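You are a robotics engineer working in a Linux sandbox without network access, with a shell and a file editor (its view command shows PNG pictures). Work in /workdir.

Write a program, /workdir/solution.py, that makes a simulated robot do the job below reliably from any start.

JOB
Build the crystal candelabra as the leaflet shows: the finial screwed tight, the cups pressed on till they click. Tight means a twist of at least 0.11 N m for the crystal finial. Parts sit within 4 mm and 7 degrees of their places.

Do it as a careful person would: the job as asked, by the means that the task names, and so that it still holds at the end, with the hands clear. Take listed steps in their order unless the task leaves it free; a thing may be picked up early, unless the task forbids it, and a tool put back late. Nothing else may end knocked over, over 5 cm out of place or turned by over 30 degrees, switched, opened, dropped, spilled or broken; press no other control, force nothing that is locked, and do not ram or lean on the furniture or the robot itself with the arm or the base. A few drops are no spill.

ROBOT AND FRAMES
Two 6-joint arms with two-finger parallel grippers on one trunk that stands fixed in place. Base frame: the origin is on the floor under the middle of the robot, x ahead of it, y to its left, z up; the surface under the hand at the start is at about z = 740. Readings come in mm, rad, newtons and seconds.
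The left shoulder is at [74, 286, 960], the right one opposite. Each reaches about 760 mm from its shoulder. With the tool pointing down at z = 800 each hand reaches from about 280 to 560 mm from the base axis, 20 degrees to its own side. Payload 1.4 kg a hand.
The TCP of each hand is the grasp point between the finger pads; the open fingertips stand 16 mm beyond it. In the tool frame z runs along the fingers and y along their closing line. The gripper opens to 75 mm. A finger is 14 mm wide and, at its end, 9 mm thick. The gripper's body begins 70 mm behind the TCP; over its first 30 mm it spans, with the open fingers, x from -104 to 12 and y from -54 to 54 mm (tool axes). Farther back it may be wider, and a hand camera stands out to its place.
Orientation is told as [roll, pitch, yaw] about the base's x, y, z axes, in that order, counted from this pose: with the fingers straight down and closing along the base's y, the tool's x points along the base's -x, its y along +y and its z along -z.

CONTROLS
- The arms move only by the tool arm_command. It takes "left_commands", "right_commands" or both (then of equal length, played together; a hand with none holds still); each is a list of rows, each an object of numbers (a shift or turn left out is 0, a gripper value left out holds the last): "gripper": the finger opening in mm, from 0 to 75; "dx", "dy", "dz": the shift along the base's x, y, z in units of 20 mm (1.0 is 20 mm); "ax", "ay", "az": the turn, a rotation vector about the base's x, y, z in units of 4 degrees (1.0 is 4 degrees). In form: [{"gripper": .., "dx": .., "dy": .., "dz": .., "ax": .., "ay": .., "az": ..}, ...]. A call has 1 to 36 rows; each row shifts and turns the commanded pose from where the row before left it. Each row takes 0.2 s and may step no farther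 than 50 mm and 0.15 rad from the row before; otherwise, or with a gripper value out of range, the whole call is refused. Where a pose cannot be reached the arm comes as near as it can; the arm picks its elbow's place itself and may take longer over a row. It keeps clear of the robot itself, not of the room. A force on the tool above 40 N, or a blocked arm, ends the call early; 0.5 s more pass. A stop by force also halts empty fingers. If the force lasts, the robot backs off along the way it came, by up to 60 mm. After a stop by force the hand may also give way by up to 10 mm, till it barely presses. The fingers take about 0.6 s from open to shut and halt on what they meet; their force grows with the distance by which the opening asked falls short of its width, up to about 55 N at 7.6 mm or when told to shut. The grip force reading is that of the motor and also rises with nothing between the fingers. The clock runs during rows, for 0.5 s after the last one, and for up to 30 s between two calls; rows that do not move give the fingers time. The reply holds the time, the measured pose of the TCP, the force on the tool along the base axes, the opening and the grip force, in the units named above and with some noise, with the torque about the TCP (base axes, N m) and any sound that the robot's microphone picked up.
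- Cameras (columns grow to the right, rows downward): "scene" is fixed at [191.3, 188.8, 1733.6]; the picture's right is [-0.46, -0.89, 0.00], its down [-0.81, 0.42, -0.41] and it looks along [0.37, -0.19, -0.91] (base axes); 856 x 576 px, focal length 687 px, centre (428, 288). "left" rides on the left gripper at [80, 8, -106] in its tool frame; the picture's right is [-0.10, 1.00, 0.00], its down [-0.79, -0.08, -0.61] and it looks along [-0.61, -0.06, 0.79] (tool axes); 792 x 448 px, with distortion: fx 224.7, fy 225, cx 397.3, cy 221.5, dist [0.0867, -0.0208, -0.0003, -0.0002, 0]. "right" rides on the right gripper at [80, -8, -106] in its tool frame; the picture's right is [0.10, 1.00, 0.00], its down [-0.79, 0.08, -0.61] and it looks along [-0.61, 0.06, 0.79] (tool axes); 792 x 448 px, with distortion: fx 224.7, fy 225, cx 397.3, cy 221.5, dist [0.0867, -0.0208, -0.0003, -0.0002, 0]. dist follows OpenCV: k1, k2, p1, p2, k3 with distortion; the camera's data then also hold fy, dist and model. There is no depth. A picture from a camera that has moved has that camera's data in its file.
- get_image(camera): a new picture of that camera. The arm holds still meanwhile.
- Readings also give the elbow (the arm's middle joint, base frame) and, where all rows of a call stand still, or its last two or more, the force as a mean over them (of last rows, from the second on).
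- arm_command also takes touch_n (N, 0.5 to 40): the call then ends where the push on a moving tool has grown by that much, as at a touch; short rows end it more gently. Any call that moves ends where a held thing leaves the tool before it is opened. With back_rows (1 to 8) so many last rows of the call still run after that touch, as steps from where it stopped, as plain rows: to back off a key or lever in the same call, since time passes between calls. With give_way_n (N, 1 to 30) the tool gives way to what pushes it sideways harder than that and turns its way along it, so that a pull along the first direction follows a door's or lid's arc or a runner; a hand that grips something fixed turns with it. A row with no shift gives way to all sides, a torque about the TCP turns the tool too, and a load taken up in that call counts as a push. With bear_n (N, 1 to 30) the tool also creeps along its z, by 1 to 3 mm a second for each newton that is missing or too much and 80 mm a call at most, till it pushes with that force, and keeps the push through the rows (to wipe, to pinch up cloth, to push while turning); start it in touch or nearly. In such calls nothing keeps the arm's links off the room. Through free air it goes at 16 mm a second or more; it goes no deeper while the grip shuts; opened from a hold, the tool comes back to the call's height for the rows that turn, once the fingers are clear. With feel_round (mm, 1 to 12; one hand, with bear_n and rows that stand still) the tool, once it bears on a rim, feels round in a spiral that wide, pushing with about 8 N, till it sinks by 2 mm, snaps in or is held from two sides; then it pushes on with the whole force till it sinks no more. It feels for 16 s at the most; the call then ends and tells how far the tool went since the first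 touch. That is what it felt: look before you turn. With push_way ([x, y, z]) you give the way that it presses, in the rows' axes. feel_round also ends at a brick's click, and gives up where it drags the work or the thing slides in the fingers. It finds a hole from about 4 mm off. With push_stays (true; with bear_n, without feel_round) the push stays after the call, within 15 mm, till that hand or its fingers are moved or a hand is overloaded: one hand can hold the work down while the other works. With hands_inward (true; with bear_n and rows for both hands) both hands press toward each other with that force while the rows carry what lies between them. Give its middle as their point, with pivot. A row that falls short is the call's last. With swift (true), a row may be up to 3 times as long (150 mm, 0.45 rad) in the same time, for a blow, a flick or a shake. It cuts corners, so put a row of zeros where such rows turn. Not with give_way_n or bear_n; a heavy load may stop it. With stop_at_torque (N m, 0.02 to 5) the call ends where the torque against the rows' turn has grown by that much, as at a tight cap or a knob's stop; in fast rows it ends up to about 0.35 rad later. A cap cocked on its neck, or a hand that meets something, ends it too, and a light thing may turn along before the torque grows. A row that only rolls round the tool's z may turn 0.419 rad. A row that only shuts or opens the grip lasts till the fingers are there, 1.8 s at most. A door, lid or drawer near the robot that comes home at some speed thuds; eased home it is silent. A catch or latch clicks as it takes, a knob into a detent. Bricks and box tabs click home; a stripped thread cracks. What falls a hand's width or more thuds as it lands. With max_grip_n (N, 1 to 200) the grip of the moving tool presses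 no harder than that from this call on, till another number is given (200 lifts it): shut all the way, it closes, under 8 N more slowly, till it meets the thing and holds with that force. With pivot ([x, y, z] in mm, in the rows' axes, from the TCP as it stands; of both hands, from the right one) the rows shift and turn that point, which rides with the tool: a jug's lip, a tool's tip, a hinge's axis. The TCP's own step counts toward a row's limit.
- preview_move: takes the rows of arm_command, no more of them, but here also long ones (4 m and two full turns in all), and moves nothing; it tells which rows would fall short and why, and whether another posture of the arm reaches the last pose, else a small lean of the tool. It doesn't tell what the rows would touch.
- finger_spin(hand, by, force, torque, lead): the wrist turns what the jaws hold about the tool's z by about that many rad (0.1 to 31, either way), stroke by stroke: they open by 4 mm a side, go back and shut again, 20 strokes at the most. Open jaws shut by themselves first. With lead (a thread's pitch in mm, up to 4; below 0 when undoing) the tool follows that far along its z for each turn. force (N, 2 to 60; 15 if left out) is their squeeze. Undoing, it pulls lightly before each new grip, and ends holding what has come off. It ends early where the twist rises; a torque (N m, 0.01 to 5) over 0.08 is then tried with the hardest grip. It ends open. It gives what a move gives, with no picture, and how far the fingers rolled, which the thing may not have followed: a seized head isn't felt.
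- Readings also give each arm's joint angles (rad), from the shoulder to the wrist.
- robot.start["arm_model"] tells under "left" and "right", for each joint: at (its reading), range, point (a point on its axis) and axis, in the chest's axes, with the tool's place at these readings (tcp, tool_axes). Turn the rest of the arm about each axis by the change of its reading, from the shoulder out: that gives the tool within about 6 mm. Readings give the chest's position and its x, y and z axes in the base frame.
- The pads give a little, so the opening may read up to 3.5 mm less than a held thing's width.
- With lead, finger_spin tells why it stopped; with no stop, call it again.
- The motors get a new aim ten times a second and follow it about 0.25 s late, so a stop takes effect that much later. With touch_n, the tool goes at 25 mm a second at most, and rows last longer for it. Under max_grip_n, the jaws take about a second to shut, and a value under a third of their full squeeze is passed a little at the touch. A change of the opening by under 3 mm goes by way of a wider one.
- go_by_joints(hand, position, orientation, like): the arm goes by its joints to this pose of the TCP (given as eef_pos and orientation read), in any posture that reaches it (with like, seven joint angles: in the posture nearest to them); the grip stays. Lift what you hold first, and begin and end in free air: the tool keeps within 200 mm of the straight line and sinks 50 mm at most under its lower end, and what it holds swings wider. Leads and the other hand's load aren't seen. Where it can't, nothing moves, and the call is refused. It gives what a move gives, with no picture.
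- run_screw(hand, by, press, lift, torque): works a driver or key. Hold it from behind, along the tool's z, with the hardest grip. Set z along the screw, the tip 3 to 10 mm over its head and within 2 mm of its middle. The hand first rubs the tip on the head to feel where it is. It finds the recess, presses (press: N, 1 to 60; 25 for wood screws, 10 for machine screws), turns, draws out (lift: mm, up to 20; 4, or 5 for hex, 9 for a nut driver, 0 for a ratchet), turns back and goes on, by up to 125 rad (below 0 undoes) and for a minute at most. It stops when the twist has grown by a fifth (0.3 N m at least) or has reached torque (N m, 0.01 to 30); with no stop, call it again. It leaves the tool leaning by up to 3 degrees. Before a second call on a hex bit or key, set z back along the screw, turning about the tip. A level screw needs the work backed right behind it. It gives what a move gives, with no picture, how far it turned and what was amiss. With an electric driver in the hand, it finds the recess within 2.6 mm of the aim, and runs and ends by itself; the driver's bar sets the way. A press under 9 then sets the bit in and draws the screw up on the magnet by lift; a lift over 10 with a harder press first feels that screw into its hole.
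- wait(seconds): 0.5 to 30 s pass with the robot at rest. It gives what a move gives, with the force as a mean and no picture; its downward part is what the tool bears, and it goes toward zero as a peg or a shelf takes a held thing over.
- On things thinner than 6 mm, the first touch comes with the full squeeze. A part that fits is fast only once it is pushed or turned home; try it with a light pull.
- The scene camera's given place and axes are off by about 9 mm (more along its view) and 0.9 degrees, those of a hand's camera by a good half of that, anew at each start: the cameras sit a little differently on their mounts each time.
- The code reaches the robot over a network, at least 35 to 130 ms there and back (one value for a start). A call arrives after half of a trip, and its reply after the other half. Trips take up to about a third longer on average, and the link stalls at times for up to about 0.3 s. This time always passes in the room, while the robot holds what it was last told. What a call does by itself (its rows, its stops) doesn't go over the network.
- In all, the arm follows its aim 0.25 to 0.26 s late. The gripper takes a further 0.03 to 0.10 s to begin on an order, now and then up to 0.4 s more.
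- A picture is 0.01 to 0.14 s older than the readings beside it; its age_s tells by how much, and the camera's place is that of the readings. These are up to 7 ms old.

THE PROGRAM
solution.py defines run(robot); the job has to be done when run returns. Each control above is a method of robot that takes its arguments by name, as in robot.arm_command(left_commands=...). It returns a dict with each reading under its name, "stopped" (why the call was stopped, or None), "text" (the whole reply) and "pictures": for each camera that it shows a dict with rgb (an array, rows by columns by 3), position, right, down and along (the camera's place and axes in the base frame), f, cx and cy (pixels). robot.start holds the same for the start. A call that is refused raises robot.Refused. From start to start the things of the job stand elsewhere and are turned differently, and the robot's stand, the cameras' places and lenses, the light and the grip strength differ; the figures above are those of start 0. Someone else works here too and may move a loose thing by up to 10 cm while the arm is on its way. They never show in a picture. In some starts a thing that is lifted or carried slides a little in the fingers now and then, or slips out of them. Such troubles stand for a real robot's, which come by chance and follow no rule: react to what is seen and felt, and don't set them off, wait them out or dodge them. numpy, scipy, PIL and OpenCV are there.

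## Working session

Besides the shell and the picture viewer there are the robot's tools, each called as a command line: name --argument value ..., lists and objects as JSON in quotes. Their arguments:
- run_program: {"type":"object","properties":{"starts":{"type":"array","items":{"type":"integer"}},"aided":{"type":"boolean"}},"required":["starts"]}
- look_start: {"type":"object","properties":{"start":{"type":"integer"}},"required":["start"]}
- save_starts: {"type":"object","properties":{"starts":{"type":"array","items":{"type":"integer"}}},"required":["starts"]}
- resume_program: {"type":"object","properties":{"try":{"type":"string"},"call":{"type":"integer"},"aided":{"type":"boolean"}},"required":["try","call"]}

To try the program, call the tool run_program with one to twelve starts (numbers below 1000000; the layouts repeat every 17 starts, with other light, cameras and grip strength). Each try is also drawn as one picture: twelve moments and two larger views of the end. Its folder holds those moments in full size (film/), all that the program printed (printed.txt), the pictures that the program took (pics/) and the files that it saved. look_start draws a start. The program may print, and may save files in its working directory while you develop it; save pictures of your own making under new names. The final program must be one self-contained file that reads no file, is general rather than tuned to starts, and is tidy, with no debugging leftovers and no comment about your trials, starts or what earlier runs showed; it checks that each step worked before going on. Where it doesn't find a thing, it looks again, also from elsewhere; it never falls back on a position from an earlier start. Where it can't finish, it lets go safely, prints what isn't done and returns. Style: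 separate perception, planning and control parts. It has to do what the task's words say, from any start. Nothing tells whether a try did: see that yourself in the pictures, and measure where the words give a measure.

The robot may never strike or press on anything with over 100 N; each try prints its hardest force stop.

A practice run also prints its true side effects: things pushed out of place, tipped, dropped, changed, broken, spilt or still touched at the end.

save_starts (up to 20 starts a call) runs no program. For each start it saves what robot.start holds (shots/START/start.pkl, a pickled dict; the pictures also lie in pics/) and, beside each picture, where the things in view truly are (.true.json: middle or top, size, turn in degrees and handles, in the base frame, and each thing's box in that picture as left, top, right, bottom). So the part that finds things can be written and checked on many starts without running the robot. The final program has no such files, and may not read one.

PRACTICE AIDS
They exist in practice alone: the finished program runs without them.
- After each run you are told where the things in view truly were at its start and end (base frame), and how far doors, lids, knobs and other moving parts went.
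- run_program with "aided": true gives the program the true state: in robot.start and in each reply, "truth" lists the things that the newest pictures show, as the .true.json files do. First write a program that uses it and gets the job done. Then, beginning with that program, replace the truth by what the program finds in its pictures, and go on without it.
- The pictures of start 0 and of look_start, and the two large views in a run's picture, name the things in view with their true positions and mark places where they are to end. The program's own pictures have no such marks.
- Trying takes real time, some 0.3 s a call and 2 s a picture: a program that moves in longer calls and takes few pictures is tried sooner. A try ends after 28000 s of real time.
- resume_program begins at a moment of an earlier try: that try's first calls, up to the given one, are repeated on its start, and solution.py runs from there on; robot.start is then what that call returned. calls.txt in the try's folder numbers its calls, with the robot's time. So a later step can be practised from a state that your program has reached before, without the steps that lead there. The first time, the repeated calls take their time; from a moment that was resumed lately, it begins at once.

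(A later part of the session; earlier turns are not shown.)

```bash
cd /workdir && cat src/38_scene.py src/40_arm_model.py
```

```text
def crowded(body, things):
    """Whether one of the things takes up the room of this one."""
    for thing in things:
        points = unplace(body.world, place(thing.world, thing.kind.skin))
        within = np.hypot(*points[:, :2].T) < min(body.kind.radius, 60) - 5
        if (within & (np.abs(points[:, 2] - body.kind.height / 2) < body.kind.height / 2 - 2)).any():
            return True
    return False


class Trouble(Exception):
    """A step did not work. The message says what was seen or felt."""


class Impasse(Exception):
    """There is no way on."""


class Scene:
    """What is known of the mat and the things on it, kept up to date from the hand cameras."""

    SEEN, SURELY_SEEN = 0.3, 0.45

    def __init__(self, link, arms):
        self.link, self.arms, self.mat = link, arms, None
        self.kit = [kind.body(np.eye(4)) for kind in (FOOT, RACK) + LEAFLET_ORDER
                    for _ in range(kind.count)]
        self.foot, self.rack, self.crown = (
            next(thing for thing in self.kit if thing.kind is kind) for kind in (FOOT, RACK, CROWN))
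        self.seats, self.holes = leaflet_seats(self.foot, self.crown), rack_holes(self.rack)
        self.missing, self.refuted = list(self.kit), []

    @property
    def things(self):
        """The things whose places are known."""
        missing = set(self.missing)
        return [thing for thing in self.kit if missing.isdisjoint(thing.lineage())]

    @property
    def level(self):
        return self.mat.position[2]

    def ground(self, points):
        """The height of the mat or the table under each of the points."""
        beside = (np.abs(unplace(self.mat.world, points)[:, :2]) > MAT_SIZE / 2 + 2).any(axis=1)
        return self.level - MAT_THICKNESS * beside

    def occupant(self, seat):
        for thing in self.kit:
            if thing.kind is seat.kind and thing.parent is seat.bearer and thing not in self.missing:
                if np.linalg.norm(thing.position - seat.point()) < 20:
                    return thing
        return None

    def unfinished(self):
        """The seats that lack their part, or whose part is yet to be made fast.

        They come in the leaflet's order, and within a step from the far side to the near.
        """
        seats = [seat for seat in self.seats for part in [self.occupant(seat)]
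                 if not part or (seat.kind in (FINIAL, CUP) and not part.fixed)]
        return sorted(seats, key=lambda seat: (LEAFLET_ORDER.index(seat.kind),
                                               -np.linalg.norm(seat.point()[:2])))

    def seat_for(self, part):
        return next(seat for seat in self.unfinished() if seat.kind is part.kind)

    def spares(self, kind):
        return [thing for thing in self.things
                if thing.kind is kind and thing.parent in (None, self.rack)]

    def hands(self):
        return [piece for arm in self.arms for piece in arm.gripper.pieces]

    def views(self, arms):
        return [View(self.link.picture(arm.side), arm.gripper.camera) for arm in arms]

    def find_mat(self, views):
        """Fixes the common frame by the mat, as both hands see it."""
        rough = rough_mat(views, TABLE_HEIGHT)
        if rough is None:
            return False
        guesses = [arm.gripper.world for arm in self.arms]
        results = []
        for nudge in ((0, 0), (25, 0), (-25, 0), (0, 30), (0, -30)):
            mat = Body('mat', MAT, rough @ pose((*nudge, 0)))
            for arm, guess in zip(self.arms, guesses):
                arm.gripper.world = guess
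            loose = {mat: freedom(60, 0, 8, lift=12),
                     **{arm.gripper: freedom(6, 3, 3) for arm in self.arms}}
            outlines = fit(views, [mat], loose, (50, 30, 16, 8, 3), self.hands())
            results.append((min(outline.support(mat)[0] for outline in outlines), mat,
                            [(arm.gripper.world, arm.gripper.doubt) for arm in self.arms]))
            if results[-1][0] > 0.55:
                break
        support, mat, hands = max(results, key=first)
        for arm, guess, (frame, doubt) in zip(self.arms, guesses, hands):
            arm.gripper.world, arm.gripper.doubt = (frame if support > self.SEEN else guess), doubt
            if support > self.SEEN:
                arm.learn()
        self.mat = mat if support > self.SEEN else None
        return self.mat is not None

    def look(self, arms, loose=None, reaches=(10, 5, 3), guesses=None):
        """Takes a picture with each arm, and fits the hands and the loose things to them.

        Guesses lists, for some of the loose things, other poses on their bearers to start from.
        """
        loose, guesses, views = loose or {}, guesses or {}, self.views(arms)
        hands = {arm.gripper: arm.doubt() for arm in arms}
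        grippers = [arm.gripper for arm in self.arms]
        unsure = [thing for thing in self.things if any(
            body in grippers or body in guesses or loose.get(body, [0])[0] > 2 for body in thing.lineage())]
        steady = [self.mat] + [thing for thing in self.things if thing not in unsure]
        wide = max(doubt[:3].max() + 200 * doubt[3:].max() for doubt in hands.values())
        fit(views, steady, hands, (30, 16, 8) if wide > 9 else (14, 7), self.hands() + unsure)
        for _ in range(2):
            for body, frames in guesses.items():
                others = self.hands() + [thing for thing in self.things if thing is not body]
                choose_guess(views, body, [body.local] + frames, loose[body], others)
            outlines = fit(views, [self.mat] + self.things, {**hands, **loose}, reaches, self.hands())
            gone = [thing for thing in self.things if thing.parent is None and verdict(outlines, thing) < 0]
            if not [thing for thing in gone if self.follow(views, thing)]:
                break
        for arm, outline in zip(arms, outlines):
            if outline.quality() > self.SEEN:
                arm.learn()
            arm.refresh()
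        return outlines

    def follow(self, views, thing):
        """Looks round its old place for a thing that seems to have been moved. Tells if it was found."""
        if lean_of(thing.world) > 10 * DEG:
            return False
        others = [other for other in self.things if thing not in other.lineage()]
        floor = pose(thing.position, self.mat.world[:3, :3])
        found = self.strewn(views, thing.kind, [0], floor, (125, 125), others + self.hands())
        for score, body in sorted(found, key=first, reverse=True):
            if score > self.SURELY_SEEN and not crowded(body, others):
                self.adopt(thing, body)
                return True
        return False

    def snapshot(self, arm):
        """A view from where the arm is now, that stays valid when the arm has moved on."""
        view = self.look([arm])[0].view
        view.camera = Body('camera', world=view.camera.world)
        view.covers = [Body(piece.name, piece.solids, piece.world) for piece in self.hands()
                       if piece is not arm.gripper.camera]
        return view

    def strewn(self, views, kind, leans, floor, area, others):
        """Bodies of the kind that may lie within an area about the floor's origin, with scores."""
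        blinds = [blind_spots(view, others) for view in views]
        places = grid(kind, floor, area)
        places[:, 2] = self.ground(places)
        return [(score + 0.03 * (lean == 0), body) for lean in leans
                for score, body in candidates(views, blinds, kind, places, others, lean)]

    def seated(self, views, seat):
        """A body in the seat, after its score."""
        body = seat.kind.body(seat.frame())
        body.rest_on(seat.bearer)
        yaws = np.arange(0, seat.kind.yaw_period or 1e-6, 10 * DEG)
        guesses = [body.local @ upright(0, 0, 0, yaw) for yaw in yaws]
        slack = freedom(0.7, 0.7, 5 * (len(yaws) > 1), lift=3 if seat in self.seats else 0.3)
        return choose_guess(views, body, guesses, slack, self.things), body

    def take_stock(self, views, least, fallen):
        """Checks the loose things against the views, and seeks those that are missing.

        A find needs the least score, but for the rack, which its load hides in part. Only with fallen are things sought that are not upright.
        """
        for thing in self.kit:
            held = isinstance(thing.parent, Gripper) or (thing.kind in BEADS and thing.parent is self.foot)
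            if thing in self.things and not thing.fixed and not held:
                others = [other for other in self.things if other is not thing]
                outlines = fit(views, [thing], {thing: freedom(1, lift=0)}, (4, 3), others)
                if verdict(outlines, thing) and mean_support(outlines, thing) < self.SEEN:
                    self.lose(thing)
        for group in ((FOOT,), (RACK,), (CROWN,), (DROP, CANDLE), BEADS + (FINIAL, CUP)):
            found, needed = [], self.SEEN if RACK in group else least
            for kind in {thing.kind for thing in self.missing if thing.kind in group}:
                found += [self.seated(views, seat) for seat in self.holes + self.open_seats()
                          if seat.kind is kind and seat.bearer in self.things and not self.occupant(seat)]
                if fallen or not kind.sunk:
                    found += self.strewn(views, kind, kind.rests if fallen else [0], self.mat.world,
                                         MAT_SIZE / 2 + (110 if fallen else 40), self.things)
            found = [(score - self.discredit(body), body) for score, body in found]
            for score, body in sorted(found, key=first, reverse=True):
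                thing = next((thing for thing in self.missing if thing.kind is body.kind), None)
                if thing and score > needed and (body.parent or not crowded(body, self.things)):
                    self.adopt(thing, body)

    def open_seats(self):
        """The seats that the work has got as far as."""
        due = self.unfinished()
        stage = LEAFLET_ORDER.index(due[0].kind) if due else len(LEAFLET_ORDER)
        return [seat for seat in self.seats if LEAFLET_ORDER.index(seat.kind) <= stage]

    def discredit(self, body):
        """What it counts against a find that a closer look has shown nothing there before."""
        return 0.08 * sum(kind is body.kind and alike(kind, frame, body.world)
                          for kind, frame in self.refuted)

    def adopt(self, thing, body):
        """Takes the body that was found for the thing. The round foot keeps the mat's axes."""
        thing.parent = body.parent
        thing.world = pose(body.position, self.mat.world[:3, :3]) if thing is self.foot else body.world
        if thing in self.missing:
            self.missing.remove(thing)

    def lose(self, thing):
        if not isinstance(thing.parent, Gripper):
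            self.refuted.append((thing.kind, thing.world))
        thing.rest_on(None)
        self.missing.append(thing)
class Chain:
    """An arm's joints, as the robot describes them."""

    def __init__(self, start, side):
        model = start['arm_model'][side]
        self.used = np.nonzero(np.any(model['axis'], axis=1))[0]
        chest = pose(start['chest position'], np.array(start['chest axes']).T)
        self.rest = np.array(model['at'])[self.used]
        self.low, self.high = np.array(model['range'])[self.used].T
        self.points = place(chest, model['point'])[self.used]
        self.axes = unit(np.array(model['axis'])[self.used] @ chest[:3, :3].T)
        self.tool = chest @ pose(model['tcp'], turn(rotvec_of(np.array(model['tool_axes']).T)))

    def forward(self, angles):
        """The tool's pose, its Jacobian, and a point on each joint's axis."""
        rotation, shift = np.eye(3), np.zeros(3)
        points, axes = np.zeros((2, len(angles), 3))
        for i, change in enumerate(angles - self.rest):
            points[i], axes[i] = rotation @ self.points[i] + shift, rotation @ self.axes[i]
            rotation = rotation @ turn(self.axes[i] * change)
            shift = points[i] - rotation @ self.points[i]
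        tool = pose(shift, rotation) @ self.tool
        return tool, np.c_[np.cross(axes, tool[:3, 3] - points), axes].T, points

    def solve(self, goal, angles):
        """The joint angles nearest to the given ones that reach the goal, or None."""
        scale = np.repeat([1, 200], 3)
        for _ in range(25):
            tool, jacobian, _ = self.forward(angles)
            error, jacobian = difference(goal, tool) * scale, jacobian * scale[:, None]
            if np.abs(error).max() < 0.3:
                return angles
            step = np.linalg.solve(jacobian.T @ jacobian + 20 * np.eye(6), jacobian.T @ error)
            moved = np.clip(angles + step / max(1, 2 * np.abs(step).max()), self.low, self.high)
            if np.abs(moved - angles).max() < 1e-4:
                break
            angles = moved
        return None

    def margin(self, angles):
        """How far the nearest joint is from its stop, or the elbow from being stretched out."""
        return min((angles - self.low).min(), (self.high - angles).min(), angles[2] - 0.35)


class Deviation:
    """How the hand's true pose differs from the motors' reading, learnt from the pictures.

    A Kalman filter holds the big joints' backlash, the joints' offsets, their sag, the offsets of
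    hand and base, and a remainder that counts only near the pose of the last picture. Flanks
    tells for each big joint, from -1 to 1, on which side of its backlash it stands.
    """

    BACKLASH = np.array([1.0, 0.6, 0.5]) / 1000
    LASTING = np.r_[0.6 * BACKLASH, np.full(6, 2 * DEG), 0.005, 0.005, 0.02, np.full(3, 4),
                    np.full(3, DEG), np.full(3, 8)]
    PASSING = freedom(0.9, 0.2, 0.2)
    LINK_WEIGHTS = np.array([0, 12.7, 9.8, 3.9, 3.9, 6.9])

    def __init__(self, chain):
        self.chain, self.seen_at, self.flanks = chain, np.eye(4), np.zeros(3)
        self.state = np.r_[self.BACKLASH, np.zeros(len(self.LASTING) + 3)]
        self.covariance = np.diag(np.r_[self.LASTING, self.PASSING] ** 2)

    def _model(self, angles):
        tool, jacobian, points = self.chain.forward(angles)
        centres = (points + np.vstack([points[1:], tool[:3, 3]])) / 2
        torques = [self.LINK_WEIGHTS[i:] @ np.cross(centres[i:] - points[i], -UP)
                   @ jacobian[3:, i] / 1000 for i in (1, 2, 3)]
        rates = np.hstack([-jacobian[:, :3] * self.flanks, jacobian, jacobian[:, 1:4] * torques,
                           np.kron(np.eye(2), tool[:3, :3]), np.eye(6, 3), np.eye(6)])
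        away = np.linalg.norm(difference(tool, self.seen_at) * np.repeat([1, 200], 3))
        keep = np.r_[np.ones(len(self.LASTING)), np.full(6, np.exp(-away / 120))]
        covariance = self.covariance * np.outer(keep, keep)
        covariance[-6:, -6:] += np.diag((1.02 - keep[-1] ** 2) * self.PASSING ** 2)
        return tool, rates, self.state * keep, covariance

    def at(self, angles):
        """The step from the read pose to the true one, and its standard deviation."""
        _, rates, state, covariance = self._model(angles)
        return rates @ state, np.sqrt(np.diag(rates @ covariance @ rates.T))

    def learn(self, angles, step, doubt):
        self.seen_at, rates, state, covariance = self._model(angles)
        noise = np.diag(doubt ** 2 + freedom(0.1, 0.02, 0.02) ** 2)
        gain = covariance @ rates.T @ np.linalg.inv(rates @ covariance @ rates.T + noise)
        self.state = state + gain @ (step - rates @ state)
        self.covariance = covariance - gain @ rates @ covariance
```

```bash
cd /workdir && cat src/50_plan.py
```

```text
# ========================================================================= planning

LOOK_HEIGHT, HOVER = 55.0, 20.0


def tool_axes(yaw, tilt):
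    """The fingers pointing down, tilted forward and then turned about the vertical."""
    return turn(UP * yaw) @ turn((0, -tilt, 0)) @ FINGERS_DOWN


def yaw_and_tilt(hand):
    return np.arctan2(-hand[0, 1], hand[1, 1]), np.arctan2(-hand[2, 0], -hand[2, 2])


def grip_on(kind, yaw, tilt):
    """The pose of the hand that holds a part, in the part's frame."""
    axes = tool_axes(yaw, tilt)
    return pose(UP * kind.grip_height - axes[:, 2] * kind.grip_depth, axes)


def centred(held, kind):
    """A part's pose in the tool frame once the closing fingers have lined it up between them."""
    middle = place(held, UP * kind.grip_height)
    held = turned(held, swing(held[:3, 2], held[:3, 2] * (1, 0, 1)), middle)
    return shifted(held, middle * (0, -1, 0))


def between(start, end, spacing):
    """Poses from start to end at about that spacing, a degree counting as 5 mm."""
    step = difference(end, start)
    count = int(np.ceil(max(np.linalg.norm(step[:3]), 290 * np.linalg.norm(step[3:]), 1) / spacing))
    return [stepped(start, step * k / count) for k in range(1, count + 1)]


def carrying(hand, part, goal):
    """The hand's pose that brings the part which it holds to the goal, with the least turn."""
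    held = hand @ part.local
    hand = turned(hand, swing(held[:3, 2], goal[:3, 2]), held[:3, 3])
    if part.kind.yaw_period:
        twist = wrapped(yaw_of(goal) - yaw_of(hand @ part.local), part.kind.yaw_period)
        hand = turned(hand, UP * twist, held[:3, 3])
    return shifted(hand, goal[:3, 3] - held[:3, 3])


class Space:
    """The room that one hand has among the things, the other arm and further points.

    Whatever lies close to the rest, the spot on which a part is taken or set, is left out.
    """

    LEAST_STRAIN, ARM_GAP = 0.68, 12.0

    def __init__(self, scene, arm, opening=None, leave=(), other_arm=True, points=(), rest=None):
        gripper = arm.gripper
        self.scene, self.arm = scene, arm
        self.shells = gripper.shells(arm.width if opening is None else opening)
        clouds = [np.reshape(points, (-1, 3))]
        for thing in scene.things:
            if thing.parent is gripper and thing not in leave:
                self.shells += [(thing.local, hull) for hull in thing.kind.envelope]
            elif thing not in leave:
                clouds.append(place(thing.world, thing.kind.skin))
        self.points = np.vstack(clouds)
        if rest is not None:
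            offsets = self.points - rest
            self.points = self.points[(np.hypot(*offsets[:, :2].T) > 32) | (np.abs(offsets[:, 2] + 7) > 9)]
        self.pads = np.zeros(len(self.points))
        for other in scene.arms:
            if other_arm and other is not arm:
                skin = other.skin(other.gripper.world)
                self.points = np.vstack([self.points, skin])
                self.pads = np.r_[self.pads, np.full(len(skin), self.ARM_GAP)]
        self.corners = np.vstack([place(frame, hull.corners) for frame, hull in self.shells])

    def clearance(self, hand, enough=30.0):
        """The distance from the hand in that pose to the nearest thing, or to the leaflet."""
        points = unplace(hand, self.points)
        beyond = unplace(self.scene.mat.world, place(hand, self.corners))[:, 0].max()
        nearest = min(enough, MAT_SIZE[0] / 2 + 70 - beyond)
        for frame, hull in self.shells:
            offsets = points - place(frame, hull.centre)
            near = np.einsum('ij,ij->i', offsets, offsets) < (hull.radius + nearest + self.ARM_GAP) ** 2
            if near.any():
                nearest = min(nearest, (hull.distance(unplace(frame, points[near])) - self.pads[near]).min())
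        return nearest

    def height(self, hand):
        corners = place(hand, self.corners)
        return (corners[:, 2] - self.scene.ground(corners)).min()

    def strain(self, poses):
        """A cost for working in these poses: high near the joints' stops or near other things."""
        gap, margin = 25.0, 0.5
        for hand in poses[::-1]:
            gap = self.clearance(hand, gap)
            if gap < 1.5 or self.height(hand) < -1:
                return np.inf
        for hand in (poses[0], poses[-2], poses[-1]):
            margin = min(margin, self.arm.margin(hand))
            if margin < 0.02:
                return np.inf
        return 0.1 / margin + 12 / gap

    def route(self, goal):
        """The shortest clear way to the goal through a few raised or drawn-in poses.

        The room that it leaves may be as small as that at either end, but grows away from them.
        """
        ends = (self.arm.gripper.world, goal)
        if self.clearance(goal) < 0:
            raise Trouble(f'the place for the {self.arm.side} hand is not free')
        tops = max(end[2, 3] for end in ends) + np.array([0, 35, 70, 120])
        sides = []
        for end in ends:
            inward = unit((self.arm.shoulder - end[:3, 3]) * (1, 1, 0))
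            sides.append([end] + [shifted(end, UP * max(top - end[2, 3], 0) + inward * back)
                                  for top in (0, *tops) for back in (0, 70, 140) if top > end[2, 3] or back])
        ways = sorted(([ends[0], a, b, goal] for a in sides[0] for b in sides[1]), key=lambda way: sum(
            np.linalg.norm(a[:3, 3] - b[:3, 3]) + 10 * (a is not b) for a, b in zip(way, way[1:])))
        room_at_ends = np.array([(self.clearance(end), self.height(end)) for end in ends]) - 2
        places, shortfalls = np.array([end[:3, 3] for end in ends]), {}

        def shortfall(a, b):
            """By how much the leg from a to b lacks room at the worst; infinite if much."""
            if (id(a), id(b)) not in shortfalls:
                worst = 0.0
                for hand in [] if a is b else between(a, b, 14):
                    away = np.linalg.norm(places - hand[:3, 3], axis=1)
                    needed = np.minimum((room_at_ends + 0.2 * away[:, None]).min(axis=0), 24)
                    worst = max(worst, needed[0] - self.clearance(hand, 24), needed[1] - self.height(hand))
                    if worst > 10:
                        break
                reached = worst < 10 and all(self.arm.margin(hand) > 0 for hand in between(a, b, 90))
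                shortfalls[id(a), id(b)] = worst if reached else np.inf
            return shortfalls[id(a), id(b)]

        for allowed in (0.5, 5, 10):
            for start, a, b, _ in ways:
                if all(shortfall(*leg) < allowed for leg in ((start, a), (b, goal), (a, b))):
                    return [hand for hand in (a, b) if hand is not start and hand is not goal] + [goal]
        raise Trouble(f'the {self.arm.side} hand has no clear way')


def bearing(arm, point):
    return np.arctan2(*(point - arm.shoulder)[1::-1])


def awkwardness(arm, hand):
    """A cost for how far the hand is turned away from the direction in which its arm reaches."""
    off = wrapped(yaw_and_tilt(hand)[0] - bearing(arm, hand[:3, 3]))
    return 0.5 * off ** 2 if abs(off) < 112 * DEG else np.inf


def least_strained(space, options, bound=np.inf):
    """Of the options, each a cost and poses, the one with the least sum of cost and strain."""
    best = (bound, None)
    for cost, poses in sorted(options, key=first):
        if cost + Space.LEAST_STRAIN < best[0]:
            best = min(best, (cost + space.strain(poses), poses), key=first)
    return best if best[1] else (np.inf, None)


def ledge_under(kind, point):
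    """Where a part that stands or hangs with its base at the point is borne."""
    return point + UP * kind.sunk * (kind is DROP)


def release_height(seat, grip):
    """How far above its place a part is let go. The hand must not meet the rod or the mat."""
    if seat.kind not in BEADS:
        return 2.0 if seat.kind is DROP else 0.0
    over_rod = seat.depth - grip[2, 3] - 56 / max(-grip[2, 2], 0.1)
    over_mat = 15 - seat.local[2, 3] - place(grip, (102, 0, -95))[2]
    return max(0.0, over_rod, over_mat)


def seating_space(scene, arm, part, seat):
    return Space(scene, arm, part.kind.width + 12, [part], False,
                 rest=ledge_under(part.kind, seat.point()))


def choose_seating(space, seat, grip):
    """The easiest poses through which a hand with that grip seats a part, after their cost."""
    if seat.kind.yaw_period:
        spins = np.arange(4) * seat.kind.yaw_period
    else:
        spins = (bearing(space.arm, seat.point()) - yaw_of(seat.frame()) - yaw_and_tilt(grip)[0]
                 + np.arange(-96, 97, 12) * DEG)
    options = []
    for spin in spins if 10 * DEG < yaw_and_tilt(grip)[1] < 108 * DEG else []:
        high, low = (seat.frame(height) @ upright(0, 0, 0, spin) @ grip
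                     for height in (seat.depth + HOVER, release_height(seat, grip)))
        options.append((awkwardness(space.arm, low),
                        [high, *between(high, low, 30), drawn_back(low, 45)]))
    return least_strained(space, options)


def settlings(kind, tilt):
    """Ways to set down a part held at that tilt: cost, the hand's tilt and turn, the part's rest.

    The best leave it upright, or else lying with its top away from the arm.
    """
    options = []
    for rest in {*kind.rests, *-kind.rests}:
        lying = abs(np.sin(rest)) > 0.1
        tolerance = 15 * DEG if lying else 32 * DEG * kind.radius / kind.height
        for hand_tilt in {np.clip(wrapped(tilt - rest), -limit * DEG, (15 + limit) * DEG)
                          for limit in (15, 30)}:
            miss = wrapped(tilt - rest - hand_tilt) / tolerance
            for off in np.array([0, 40, -40, 70, -70, 100, -100]) * DEG:
                top = lying * wrapped(off + np.pi * (rest < 0))
                cost = 0.5 * rest ** 2 + 1.2 * top ** 2 + miss ** 2 + 0.3 * off ** 2
                options.append((cost, hand_tilt, off, rest))
    return sorted(options)


def choose_set_down(scene, arm, part):
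    """Poses through which the hand sets its part down on the mat, with room to take it anew."""
    kind = part.kind
    taken = np.vstack([place(thing.world, thing.kind.skin) for thing in scene.things
                       if thing is not part])
    ways, options = settlings(kind, yaw_and_tilt(inverse(part.local))[1])[:12], []
    for spot in place(scene.mat.world, [(x, y, 0) for x in (-110, -70, -30, 40)
                                        for y in range(-300, 301, 40)]):
        room = np.hypot(*(taken - spot)[:, :2].T).min() - max(kind.radius, kind.height / 2)
        away = np.linalg.norm((spot - arm.shoulder)[:2])
        for cost, tilt, off, rest in ways if room > 15 and away < 500 else []:
            yaw = bearing(arm, spot) + off
            hand = pose(rotation=tool_axes(yaw, tilt))
            hand = shifted(hand, spot - place(hand @ part.local, UP * kind.height / 2))
            lowest = np.r_[place(hand @ part.local, kind.skin), place(hand, FINGERTIPS)][:, 2].min()
            hand = raised(hand, scene.level + 1.5 - lowest)
            again = pose(spot + UP * 20, tool_axes(yaw + np.pi * (rest < 0), (-10 if rest else 40) * DEG))
            options.append((cost + 60 / room + away / 200, [
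                raised(hand, LOOK_HEIGHT), raised(again, LOOK_HEIGHT), again, hand, drawn_back(hand, 45)]))
    poses = least_strained(Space(scene, arm, kind.width + 12, [part], False), options)[1]
    if poses is None:
        raise Trouble(f'there is no room to set the {part.name} down')
    return poses[0], poses[-2]


def takings(arm, part, frame, tilt):
    """Ways to take a part in that frame at that tilt against it: their cost and the hand's poses.

    The hand comes from above, or else from behind.
    """
    kind, on_end = part.kind, abs(frame[2, 2]) > 0.97
    x, y, _ = (heading(bearing(arm, frame[:3, 3])) if on_end else -UP) @ frame[:3, :3]
    floor = place(frame, kind.skin)[:, 2].min()
    lift = max(LOOK_HEIGHT, kind.sunk + 15 if part.parent else 0)
    options = []
    for yaw in np.arctan2(y, x) + np.arange(0, 360, 12 if on_end else 180) * DEG:
        hand = frame @ grip_on(kind, yaw, tilt)
        hand = raised(hand, max(0, floor + 1.5 - place(hand, FINGERTIPS)[:, 2].min()))
        cost, (yaw, hand_tilt) = awkwardness(arm, hand), yaw_and_tilt(hand)
        if np.isfinite(cost) and -38 * DEG < hand_tilt < 63 * DEG:
            ways = [(0, UP)] + [(1.5, unit(0.35 * UP - heading(yaw)))] * (part.parent is None)
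            options += [(cost + extra, [shifted(hand, way * lift), shifted(hand, way * 25), hand])
                        for extra, way in ways]
    return options


class Taking:
    """How an arm takes a part that it sees in that frame: the hand's opening and its poses."""

    def __init__(self, arm, part, frame, opening, poses):
        self.arm, self.part, self.frame, self.opening, self.poses = arm, part, frame, opening, poses
        self.grip = inverse(frame) @ poses[-1]
        self.way_out = unit(poses[0][:3, 3] - poses[-1][:3, 3])


def easiest_taking(scene, part, seat, narrow, bound):
    """The cost of the easiest way to take the part for its seat, if under the bound, and that way.

    A grip with which the hand can't seat the part is the last choice, for it needs setting down.
    With narrow, the fingers open less, and may brush what stands beside the part.
    """
    kind, best = part.kind, (bound, None)
    tilts = [(0.15 * rank, tilt) for rank, tilt in enumerate(seat.tilts)]
    tilts += sorted((1.5 + min(abs(tilt - seat.tilts[0]), 1.5), tilt)
                    for tilt in np.arange(-180, 180, 10) * DEG)
    frames = [part.world] + [kind.flipped(part.world)] * (kind in BEADS)
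    for arm in sorted(scene.arms, key=lambda arm: np.linalg.norm(part.position - arm.shoulder)):
        crossing = max(0, -part.position[1] * np.sign(arm.shoulder[1])) / 50
        at_part = Space(scene, arm, kind.width + (3 if narrow else 20), [part], False,
                        rest=ledge_under(kind, part.position) if part.parent else None)
        at_seat = seating_space(scene, arm, part, seat)
        for (tilt_cost, tilt), frame in itertools.product(tilts, frames):
            spare = best[0] - crossing - tilt_cost - Space.LEAST_STRAIN
            options = takings(arm, part, frame, tilt) if spare > Space.LEAST_STRAIN else []
            for group in [[option] for option in options] if kind.yaw_period else [options]:
                cost, poses = least_strained(at_part, group, spare)
                if poses:
                    taking = Taking(arm, part, frame, kind.width + (11 if narrow else 20), poses)
                    onward = min(choose_seating(at_seat, seat, taking.grip)[0],
                                 10 + 2 * settlings(kind, tilt)[0][0])
                    best = min(best, (crossing + tilt_cost + cost + onward, taking), key=first)
    return best


def choose_taking(scene, parts):
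    """How to take one of the parts, upright and near ones first, or else one that is in the way."""
    parts = sorted(parts, key=lambda part: np.linalg.norm(part.position[:2]) + 1000 * lean_of(part.world))
    neighbours = sorted((thing for thing in scene.things if thing.parent is None
                         and thing.kind.width and thing.kind is not CROWN and thing not in parts),
                        key=lambda thing: np.linalg.norm(thing.position - parts[0].position))
    neighbours = [thing for thing in neighbours
                  if np.linalg.norm(thing.position - parts[0].position) < 60 + parts[0].kind.height]
    for group, narrow in itertools.product((parts, neighbours), (False, True)):
        best = (np.inf, None)
        for order, part in enumerate(group):
            cost, taking = easiest_taking(scene, part, scene.seat_for(part), narrow, best[0] - 2 * order)
            if taking:
                best = (cost + 2 * order, taking)
        if best[1]:
            return best[1]
    raise Trouble(f'no hand can take the {parts[0].name}')


def choose_watch_pose(scene, arm, worker, poses, opening, points):
    """A pose from which the arm's camera sees the points across the working hand's line of sight.

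    The working hand goes through the poses, and works in the first.
    """
    target = points.mean(axis=0)
    swept = np.vstack([worker.skin(hand, opening) for hand in poses])
    space = Space(scene, arm, FULL_OPENING, other_arm=False, points=np.vstack([swept, points]))
    covers = [Body('', [hull], poses[0] @ frame) for frame, hull in worker.gripper.shells(opening)]
    covers += [thing for thing in scene.things if worker.gripper not in thing.lineage()]
    other_sight = unit((target - place(poses[0], worker.gripper.camera.local[:3, 3])) * (1, 1, 0))
    options = [arm.gripper.world]
    for yaw in bearing(arm, target) + np.array([-60, -40, -20, 0, 20, 40, 60]) * DEG:
        for tilt, back, up in ((25, 70, 50), (25, 105, 70), (35, 80, 30), (35, 115, 50),
                               (35, 150, 70), (35, 190, 80)):
            options.append(pose(target - heading(yaw) * back + UP * up, tool_axes(yaw, tilt * DEG)))
    costs = []
    for hand in options:
        eye = hand @ arm.gripper.camera.local
        sight = target - eye[:3, 3]
        costs.append(np.linalg.norm(sight) / 120 + 2.5 * (unit(sight * (1, 1, 0)) @ other_sight) ** 2
                     + 6 * (1 - unit(sight) @ eye[:3, 2]) - 0.4 * (hand is options[0]))
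    best = (np.inf, None)
    for i in np.argsort(costs):
        hand = options[i]
        if costs[i] < best[0] and space.clearance(hand) > 25 and arm.margin(hand) > 0.03:
            own = [Body('', [hull], hand @ frame) for frame, hull in arm.gripper.shells(FULL_OPENING)[1:]]
            hidden = behind(place(hand, arm.gripper.camera.local[:3, 3]), points, covers + own)
            best = min(best, (costs[i] + 3 * hidden.mean(), hand), key=first)
    if best[1] is None:
        raise Trouble(f'the {arm.side} hand finds no place to watch from')
    return best[1]


def park_pose(arm):
    """A pose high on the arm's own side, clear of all the work."""
    side = np.sign(arm.shoulder[1])
    return pose((340, 270 * side, TABLE_HEIGHT + 260), tool_axes(-20 * DEG * side, 25 * DEG))


def lookouts(scene, arm, tour):
    """Free poses from which the hand's camera looks over its side of the mat, a set for each tour."""
    sign, space = np.sign(arm.shoulder[1]), Space(scene, arm, 20, other_arm=False)
    spots = (((-110, 230, 215, 0), (-130, 110, 215, -10)),
             ((-40, 300, 190, -35), (-150, 40, 190, -25), (0, 170, 230, -45)),
             ((-170, 300, 200, 15), (-60, 200, 170, 30), (-170, 150, 160, -40)))[tour % 3]
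    poses = []
    for ahead, across, height, yaw in spots:
        hands = [scene.mat.world @ pose((ahead - back, sign * across, height), tool_axes(sign * yaw * DEG, 18 * DEG))
                 for back in (0, 40, 80)]
        poses += [hand for hand in hands if space.clearance(hand) > 25 and arm.margin(hand) > 0.03][:1]
    return poses


def stroke_range(space, seat, tilt):
    """The widest run of yaws through which the hand can turn a part on its seat."""
    yaws = bearing(space.arm, seat.point()) - yaw_of(seat.frame()) + np.arange(-60, 61, 10) * DEG
    hands = [seat.frame(4) @ grip_on(seat.kind, yaw, tilt) for yaw in yaws]
    free = [space.arm.margin(hand) > 0.08 and space.clearance(hand) > 8 for hand in hands]
    runs = [(j - i, yaws[i], yaws[j]) for i in range(len(yaws)) for j in range(i + 2, len(yaws))
            if all(free[i:j + 1])]
    if not runs:
        raise Trouble(f'there is no room to turn the {seat.kind.name}')
    return max(runs)[1:]
```

```bash
cd /workdir && cat src/60_control.py
```

```text
# ========================================================================== control


class Resistance(Trouble):
    """A turn has ended at the torque that was asked for."""


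class Link:
    """The robot, its latest readings, and what its microphone has heard."""

    def __init__(self, robot):
        self.robot, self.readings, self.heard = robot, robot.start, []

    def _take(self, reply):
        self.readings = reply
        self.heard += [line for line in reply['text'].split('\n') if line.startswith('heard')]

    def command(self, **arguments):
        """Returns why the move ended early or fell short, if it did."""
        try:
            self._take(self.robot.arm_command(**arguments))
        except self.robot.Refused as refusal:
            raise Trouble(f'the robot refused a move: {refusal}')
        short = [line for line in self.readings['text'].split('\n') if 'out of reach' in line]
        return self.readings['stopped'] or ' '.join(short)

    def wait(self, seconds):
        self._take(self.robot.wait(seconds=seconds))

    def hears(self, sound):
        return any(sound in line for line in self.heard)

    def picture(self, camera):
        return self.robot.get_image(camera=camera)['pictures'][camera]


class Arm:
    """One arm. It takes true poses in the scene's frame and allows for its own errors."""

    MAX_ROWS = 36
    STIFFNESS = np.array([80.0, 80, 80, 10, 10, 10])
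    FRICTION_LAG = np.array([3.5, 8.5, 7, 10, 3, 3]) / 1000

    def __init__(self, link, side):
        self.link, self.side = link, side
        self.chain = Chain(link.readings, side)
        self.shoulder = self.chain.points[0]
        self.deviation = Deviation(self.chain)
        self.aim, self.lead = self.reading, np.zeros(6)
        picture = link.readings['pictures'][side]
        axes = turn(rotvec_of(np.array([picture[key] for key in ('right', 'down', 'along')]).T))
        self.gripper = Gripper(side, self.reading, pose(picture['position'], axes))

    def read(self, name):
        return np.array(self.link.readings[f'{self.side}_{name}'], float)

    @property
    def reading(self):
        return pose(self.read('eef_pos'),
                    Rotation.from_euler('xyz', self.read('orientation')).as_matrix() @ FINGERS_DOWN)

    @property
    def angles(self):
        return self.read('joint angles')[self.chain.used]

    @property
    def width(self):
        return float(self.read('width'))

    def refresh(self):
        self.gripper.world = stepped(self.reading, self.deviation.at(self.angles)[0])
        self.gripper.open_to(self.width)

    def doubt(self):
        return 1.5 * self.deviation.at(self.angles)[1] + freedom(0.7, 0.15, 0.15)

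    def learn(self):
        """Takes the gripper's present pose as what a picture has shown."""
        self.deviation.learn(self.angles, difference(self.gripper.world, self.reading),
                             self.gripper.doubt)

    def _solve(self, hand):
        """The reading and the joint angles at which the hand truly has that pose."""
        angles = self.angles
        for _ in range(2):
            reading = stepped(hand, -self.deviation.at(angles)[0])
            solved = self.chain.solve(reading, angles)
            if solved is None:
                return reading, None
            angles = solved
        return stepped(hand, -self.deviation.at(angles)[0]), angles

    def margin(self, hand):
        angles = self.chain.solve(stepped(hand, -difference(self.gripper.world, self.reading)), self.angles)
        return -1.0 if angles is None else self.chain.margin(angles)

    def skin(self, hand, opening=None):
        """Points on the hand and the forearm, with the hand in that pose."""
        points = place(hand, self.gripper.skin(self.width if opening is None else opening))
        angles = self._solve(hand)[1]
        if angles is None:
            return points
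        elbow, wrist = self.chain.forward(angles)[2][2:4]
        return np.vstack([points, tube(elbow, wrist, 50).skin()])

    def _joint_step(self, angles, change):
        return difference(self.chain.forward(angles + change)[0], self.chain.forward(angles)[0])

    def _windup(self, angles, push):
        """How far the joints' aims must lead for the hand to push straight down with that force."""
        return -push / 1000 * self.chain.forward(angles)[1][2] / self.STIFFNESS

    def spring(self, push):
        return self._joint_step(self.angles, self._windup(self.angles, push))

    def _track_play(self, last_steps, motion):
        """Keeps up with how far each joint's aim leads it, and with the flanks of the backlash."""
        jacobian, deviation = self.chain.forward(self.angles)[1], self.deviation
        for change in np.linalg.solve(jacobian, last_steps.T).T:
            self.lead = np.clip(self.lead + change, -self.FRICTION_LAG, self.FRICTION_LAG)
        if np.linalg.norm(motion[:3]) < 12 and np.linalg.norm(motion[3:]) < 2 * DEG:
            change = np.linalg.solve(jacobian[:3, :3], motion[:3])
            deviation.flanks = np.clip(deviation.flanks + change / deviation.BACKLASH, -1, 1)
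        else:
            deviation.flanks = (self.lead / self.FRICTION_LAG)[:3]

    def play(self, aims, grip=None, **options):
        """Sends one row for each aim."""
        while aims:
            batch, aims = aims[:self.MAX_ROWS], aims[self.MAX_ROWS:]
            steps = [difference(b, a) / np.repeat([20, 4 * DEG], 3)
                     for a, b in zip([self.aim] + batch, batch)]
            rows = [dict(zip(('dx', 'dy', 'dz', 'ax', 'ay', 'az'), map(float, step))) for step in steps]
            if grip is not None:
                rows[0]['gripper'] = float(np.clip(grip, 0, FULL_OPENING))
            before = self.reading
            stopped = self.link.command(**{f'{self.side}_commands': rows}, **options)
            self._track_play(np.array(steps[-4:]) * np.repeat([20, 4 * DEG], 3), difference(self.reading, before))
            self.aim = self.reading if stopped else batch[-1]
            self.refresh()
            if stopped:
                raise (Resistance if 'torque grew' in stopped else Trouble)(
                    f'the {self.side} hand stopped: {stopped}')

    def move(self, poses, pace=30.0, grip=None, push=0.0, corners=False, **options):
        """Goes through the poses by at most pace a row, aiming ahead by what friction holds back."""
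        aims, before = [self.aim], self.angles
        for hand in poses:
            reading, angles = self._solve(hand)
            if angles is not None:
                lag = np.clip(angles - before, -self.FRICTION_LAG, self.FRICTION_LAG)
                reading = stepped(reading, self._joint_step(angles, lag + self._windup(angles, push)))
                before = angles
            aims += aims[-1:] * (corners and len(aims) > 1) + between(aims[-1], reading, pace)
        if len(aims) > 3:
            aims.insert(-1, stepped(aims[-2], 0.7 * difference(aims[-1], aims[-2])))
            aims.insert(1, stepped(aims[0], 0.3 * difference(aims[1], aims[0])))
        self.play(aims[1:], grip, **options)

    def _stiff_rates(self, body):
        """How a body that rides on the hand shifts with each of the arm's three stiff joints."""
        jacobian = self.chain.forward(self.angles)[1]
        return (jacobian[:3] + np.cross(jacobian[3:].T, body.position - self.gripper.position).T)[:, :3]

    def inch(self, body, shift, pace=8.0, boldness=0.6):
        """Shifts such a body a little, taking up that share of the joints' play on the way."""
        rates = self._stiff_rates(body)
        change = np.linalg.solve(rates, shift)
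        worthwhile = np.abs(change) * np.linalg.norm(rates, axis=0) > 0.3
        change += boldness * worthwhile * (np.sign(change) * self.FRICTION_LAG[:3] - self.lead[:3])
        goal = stepped(self.aim, self._joint_step(self.angles, np.r_[change, 0, 0, 0]))
        self.play(between(self.aim, goal, pace) + [goal])

    def steer(self, body, goal, sideways, upwards=1.5):
        """Lets such a body glide down until it is that near the goal, working against friction.

        A joint that has overshot takes up less of its play the next time.
        """
        origin = self.aim[:3, 3] + goal - body.position
        boldness, ways = np.full(3, 0.6), np.zeros(3)
        for _ in range(16):
            error = goal - body.position
            if np.linalg.norm(error[:2]) < sideways and abs(error[2]) < upwards:
                return
            if np.linalg.norm(self.aim[:3, 3] + error - origin) > 22:
                break
            shift = np.r_[error[:2], max(error[2], -3) if abs(error[2]) > upwards else min(error[2], 0)]
            way = np.sign(np.linalg.solve(self._stiff_rates(body), shift))
            boldness[way * ways < 0] *= 0.6
            self.inch(body, shift, boldness=boldness)
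            ways = way
        if np.linalg.norm((goal - body.position) / (sideways, sideways, upwards)) > 2.5:
            raise Trouble(f'the {self.side} hand does not get to its place')

    def set_grip(self, width, **options):
        self.play([self.aim], width, **options)
```

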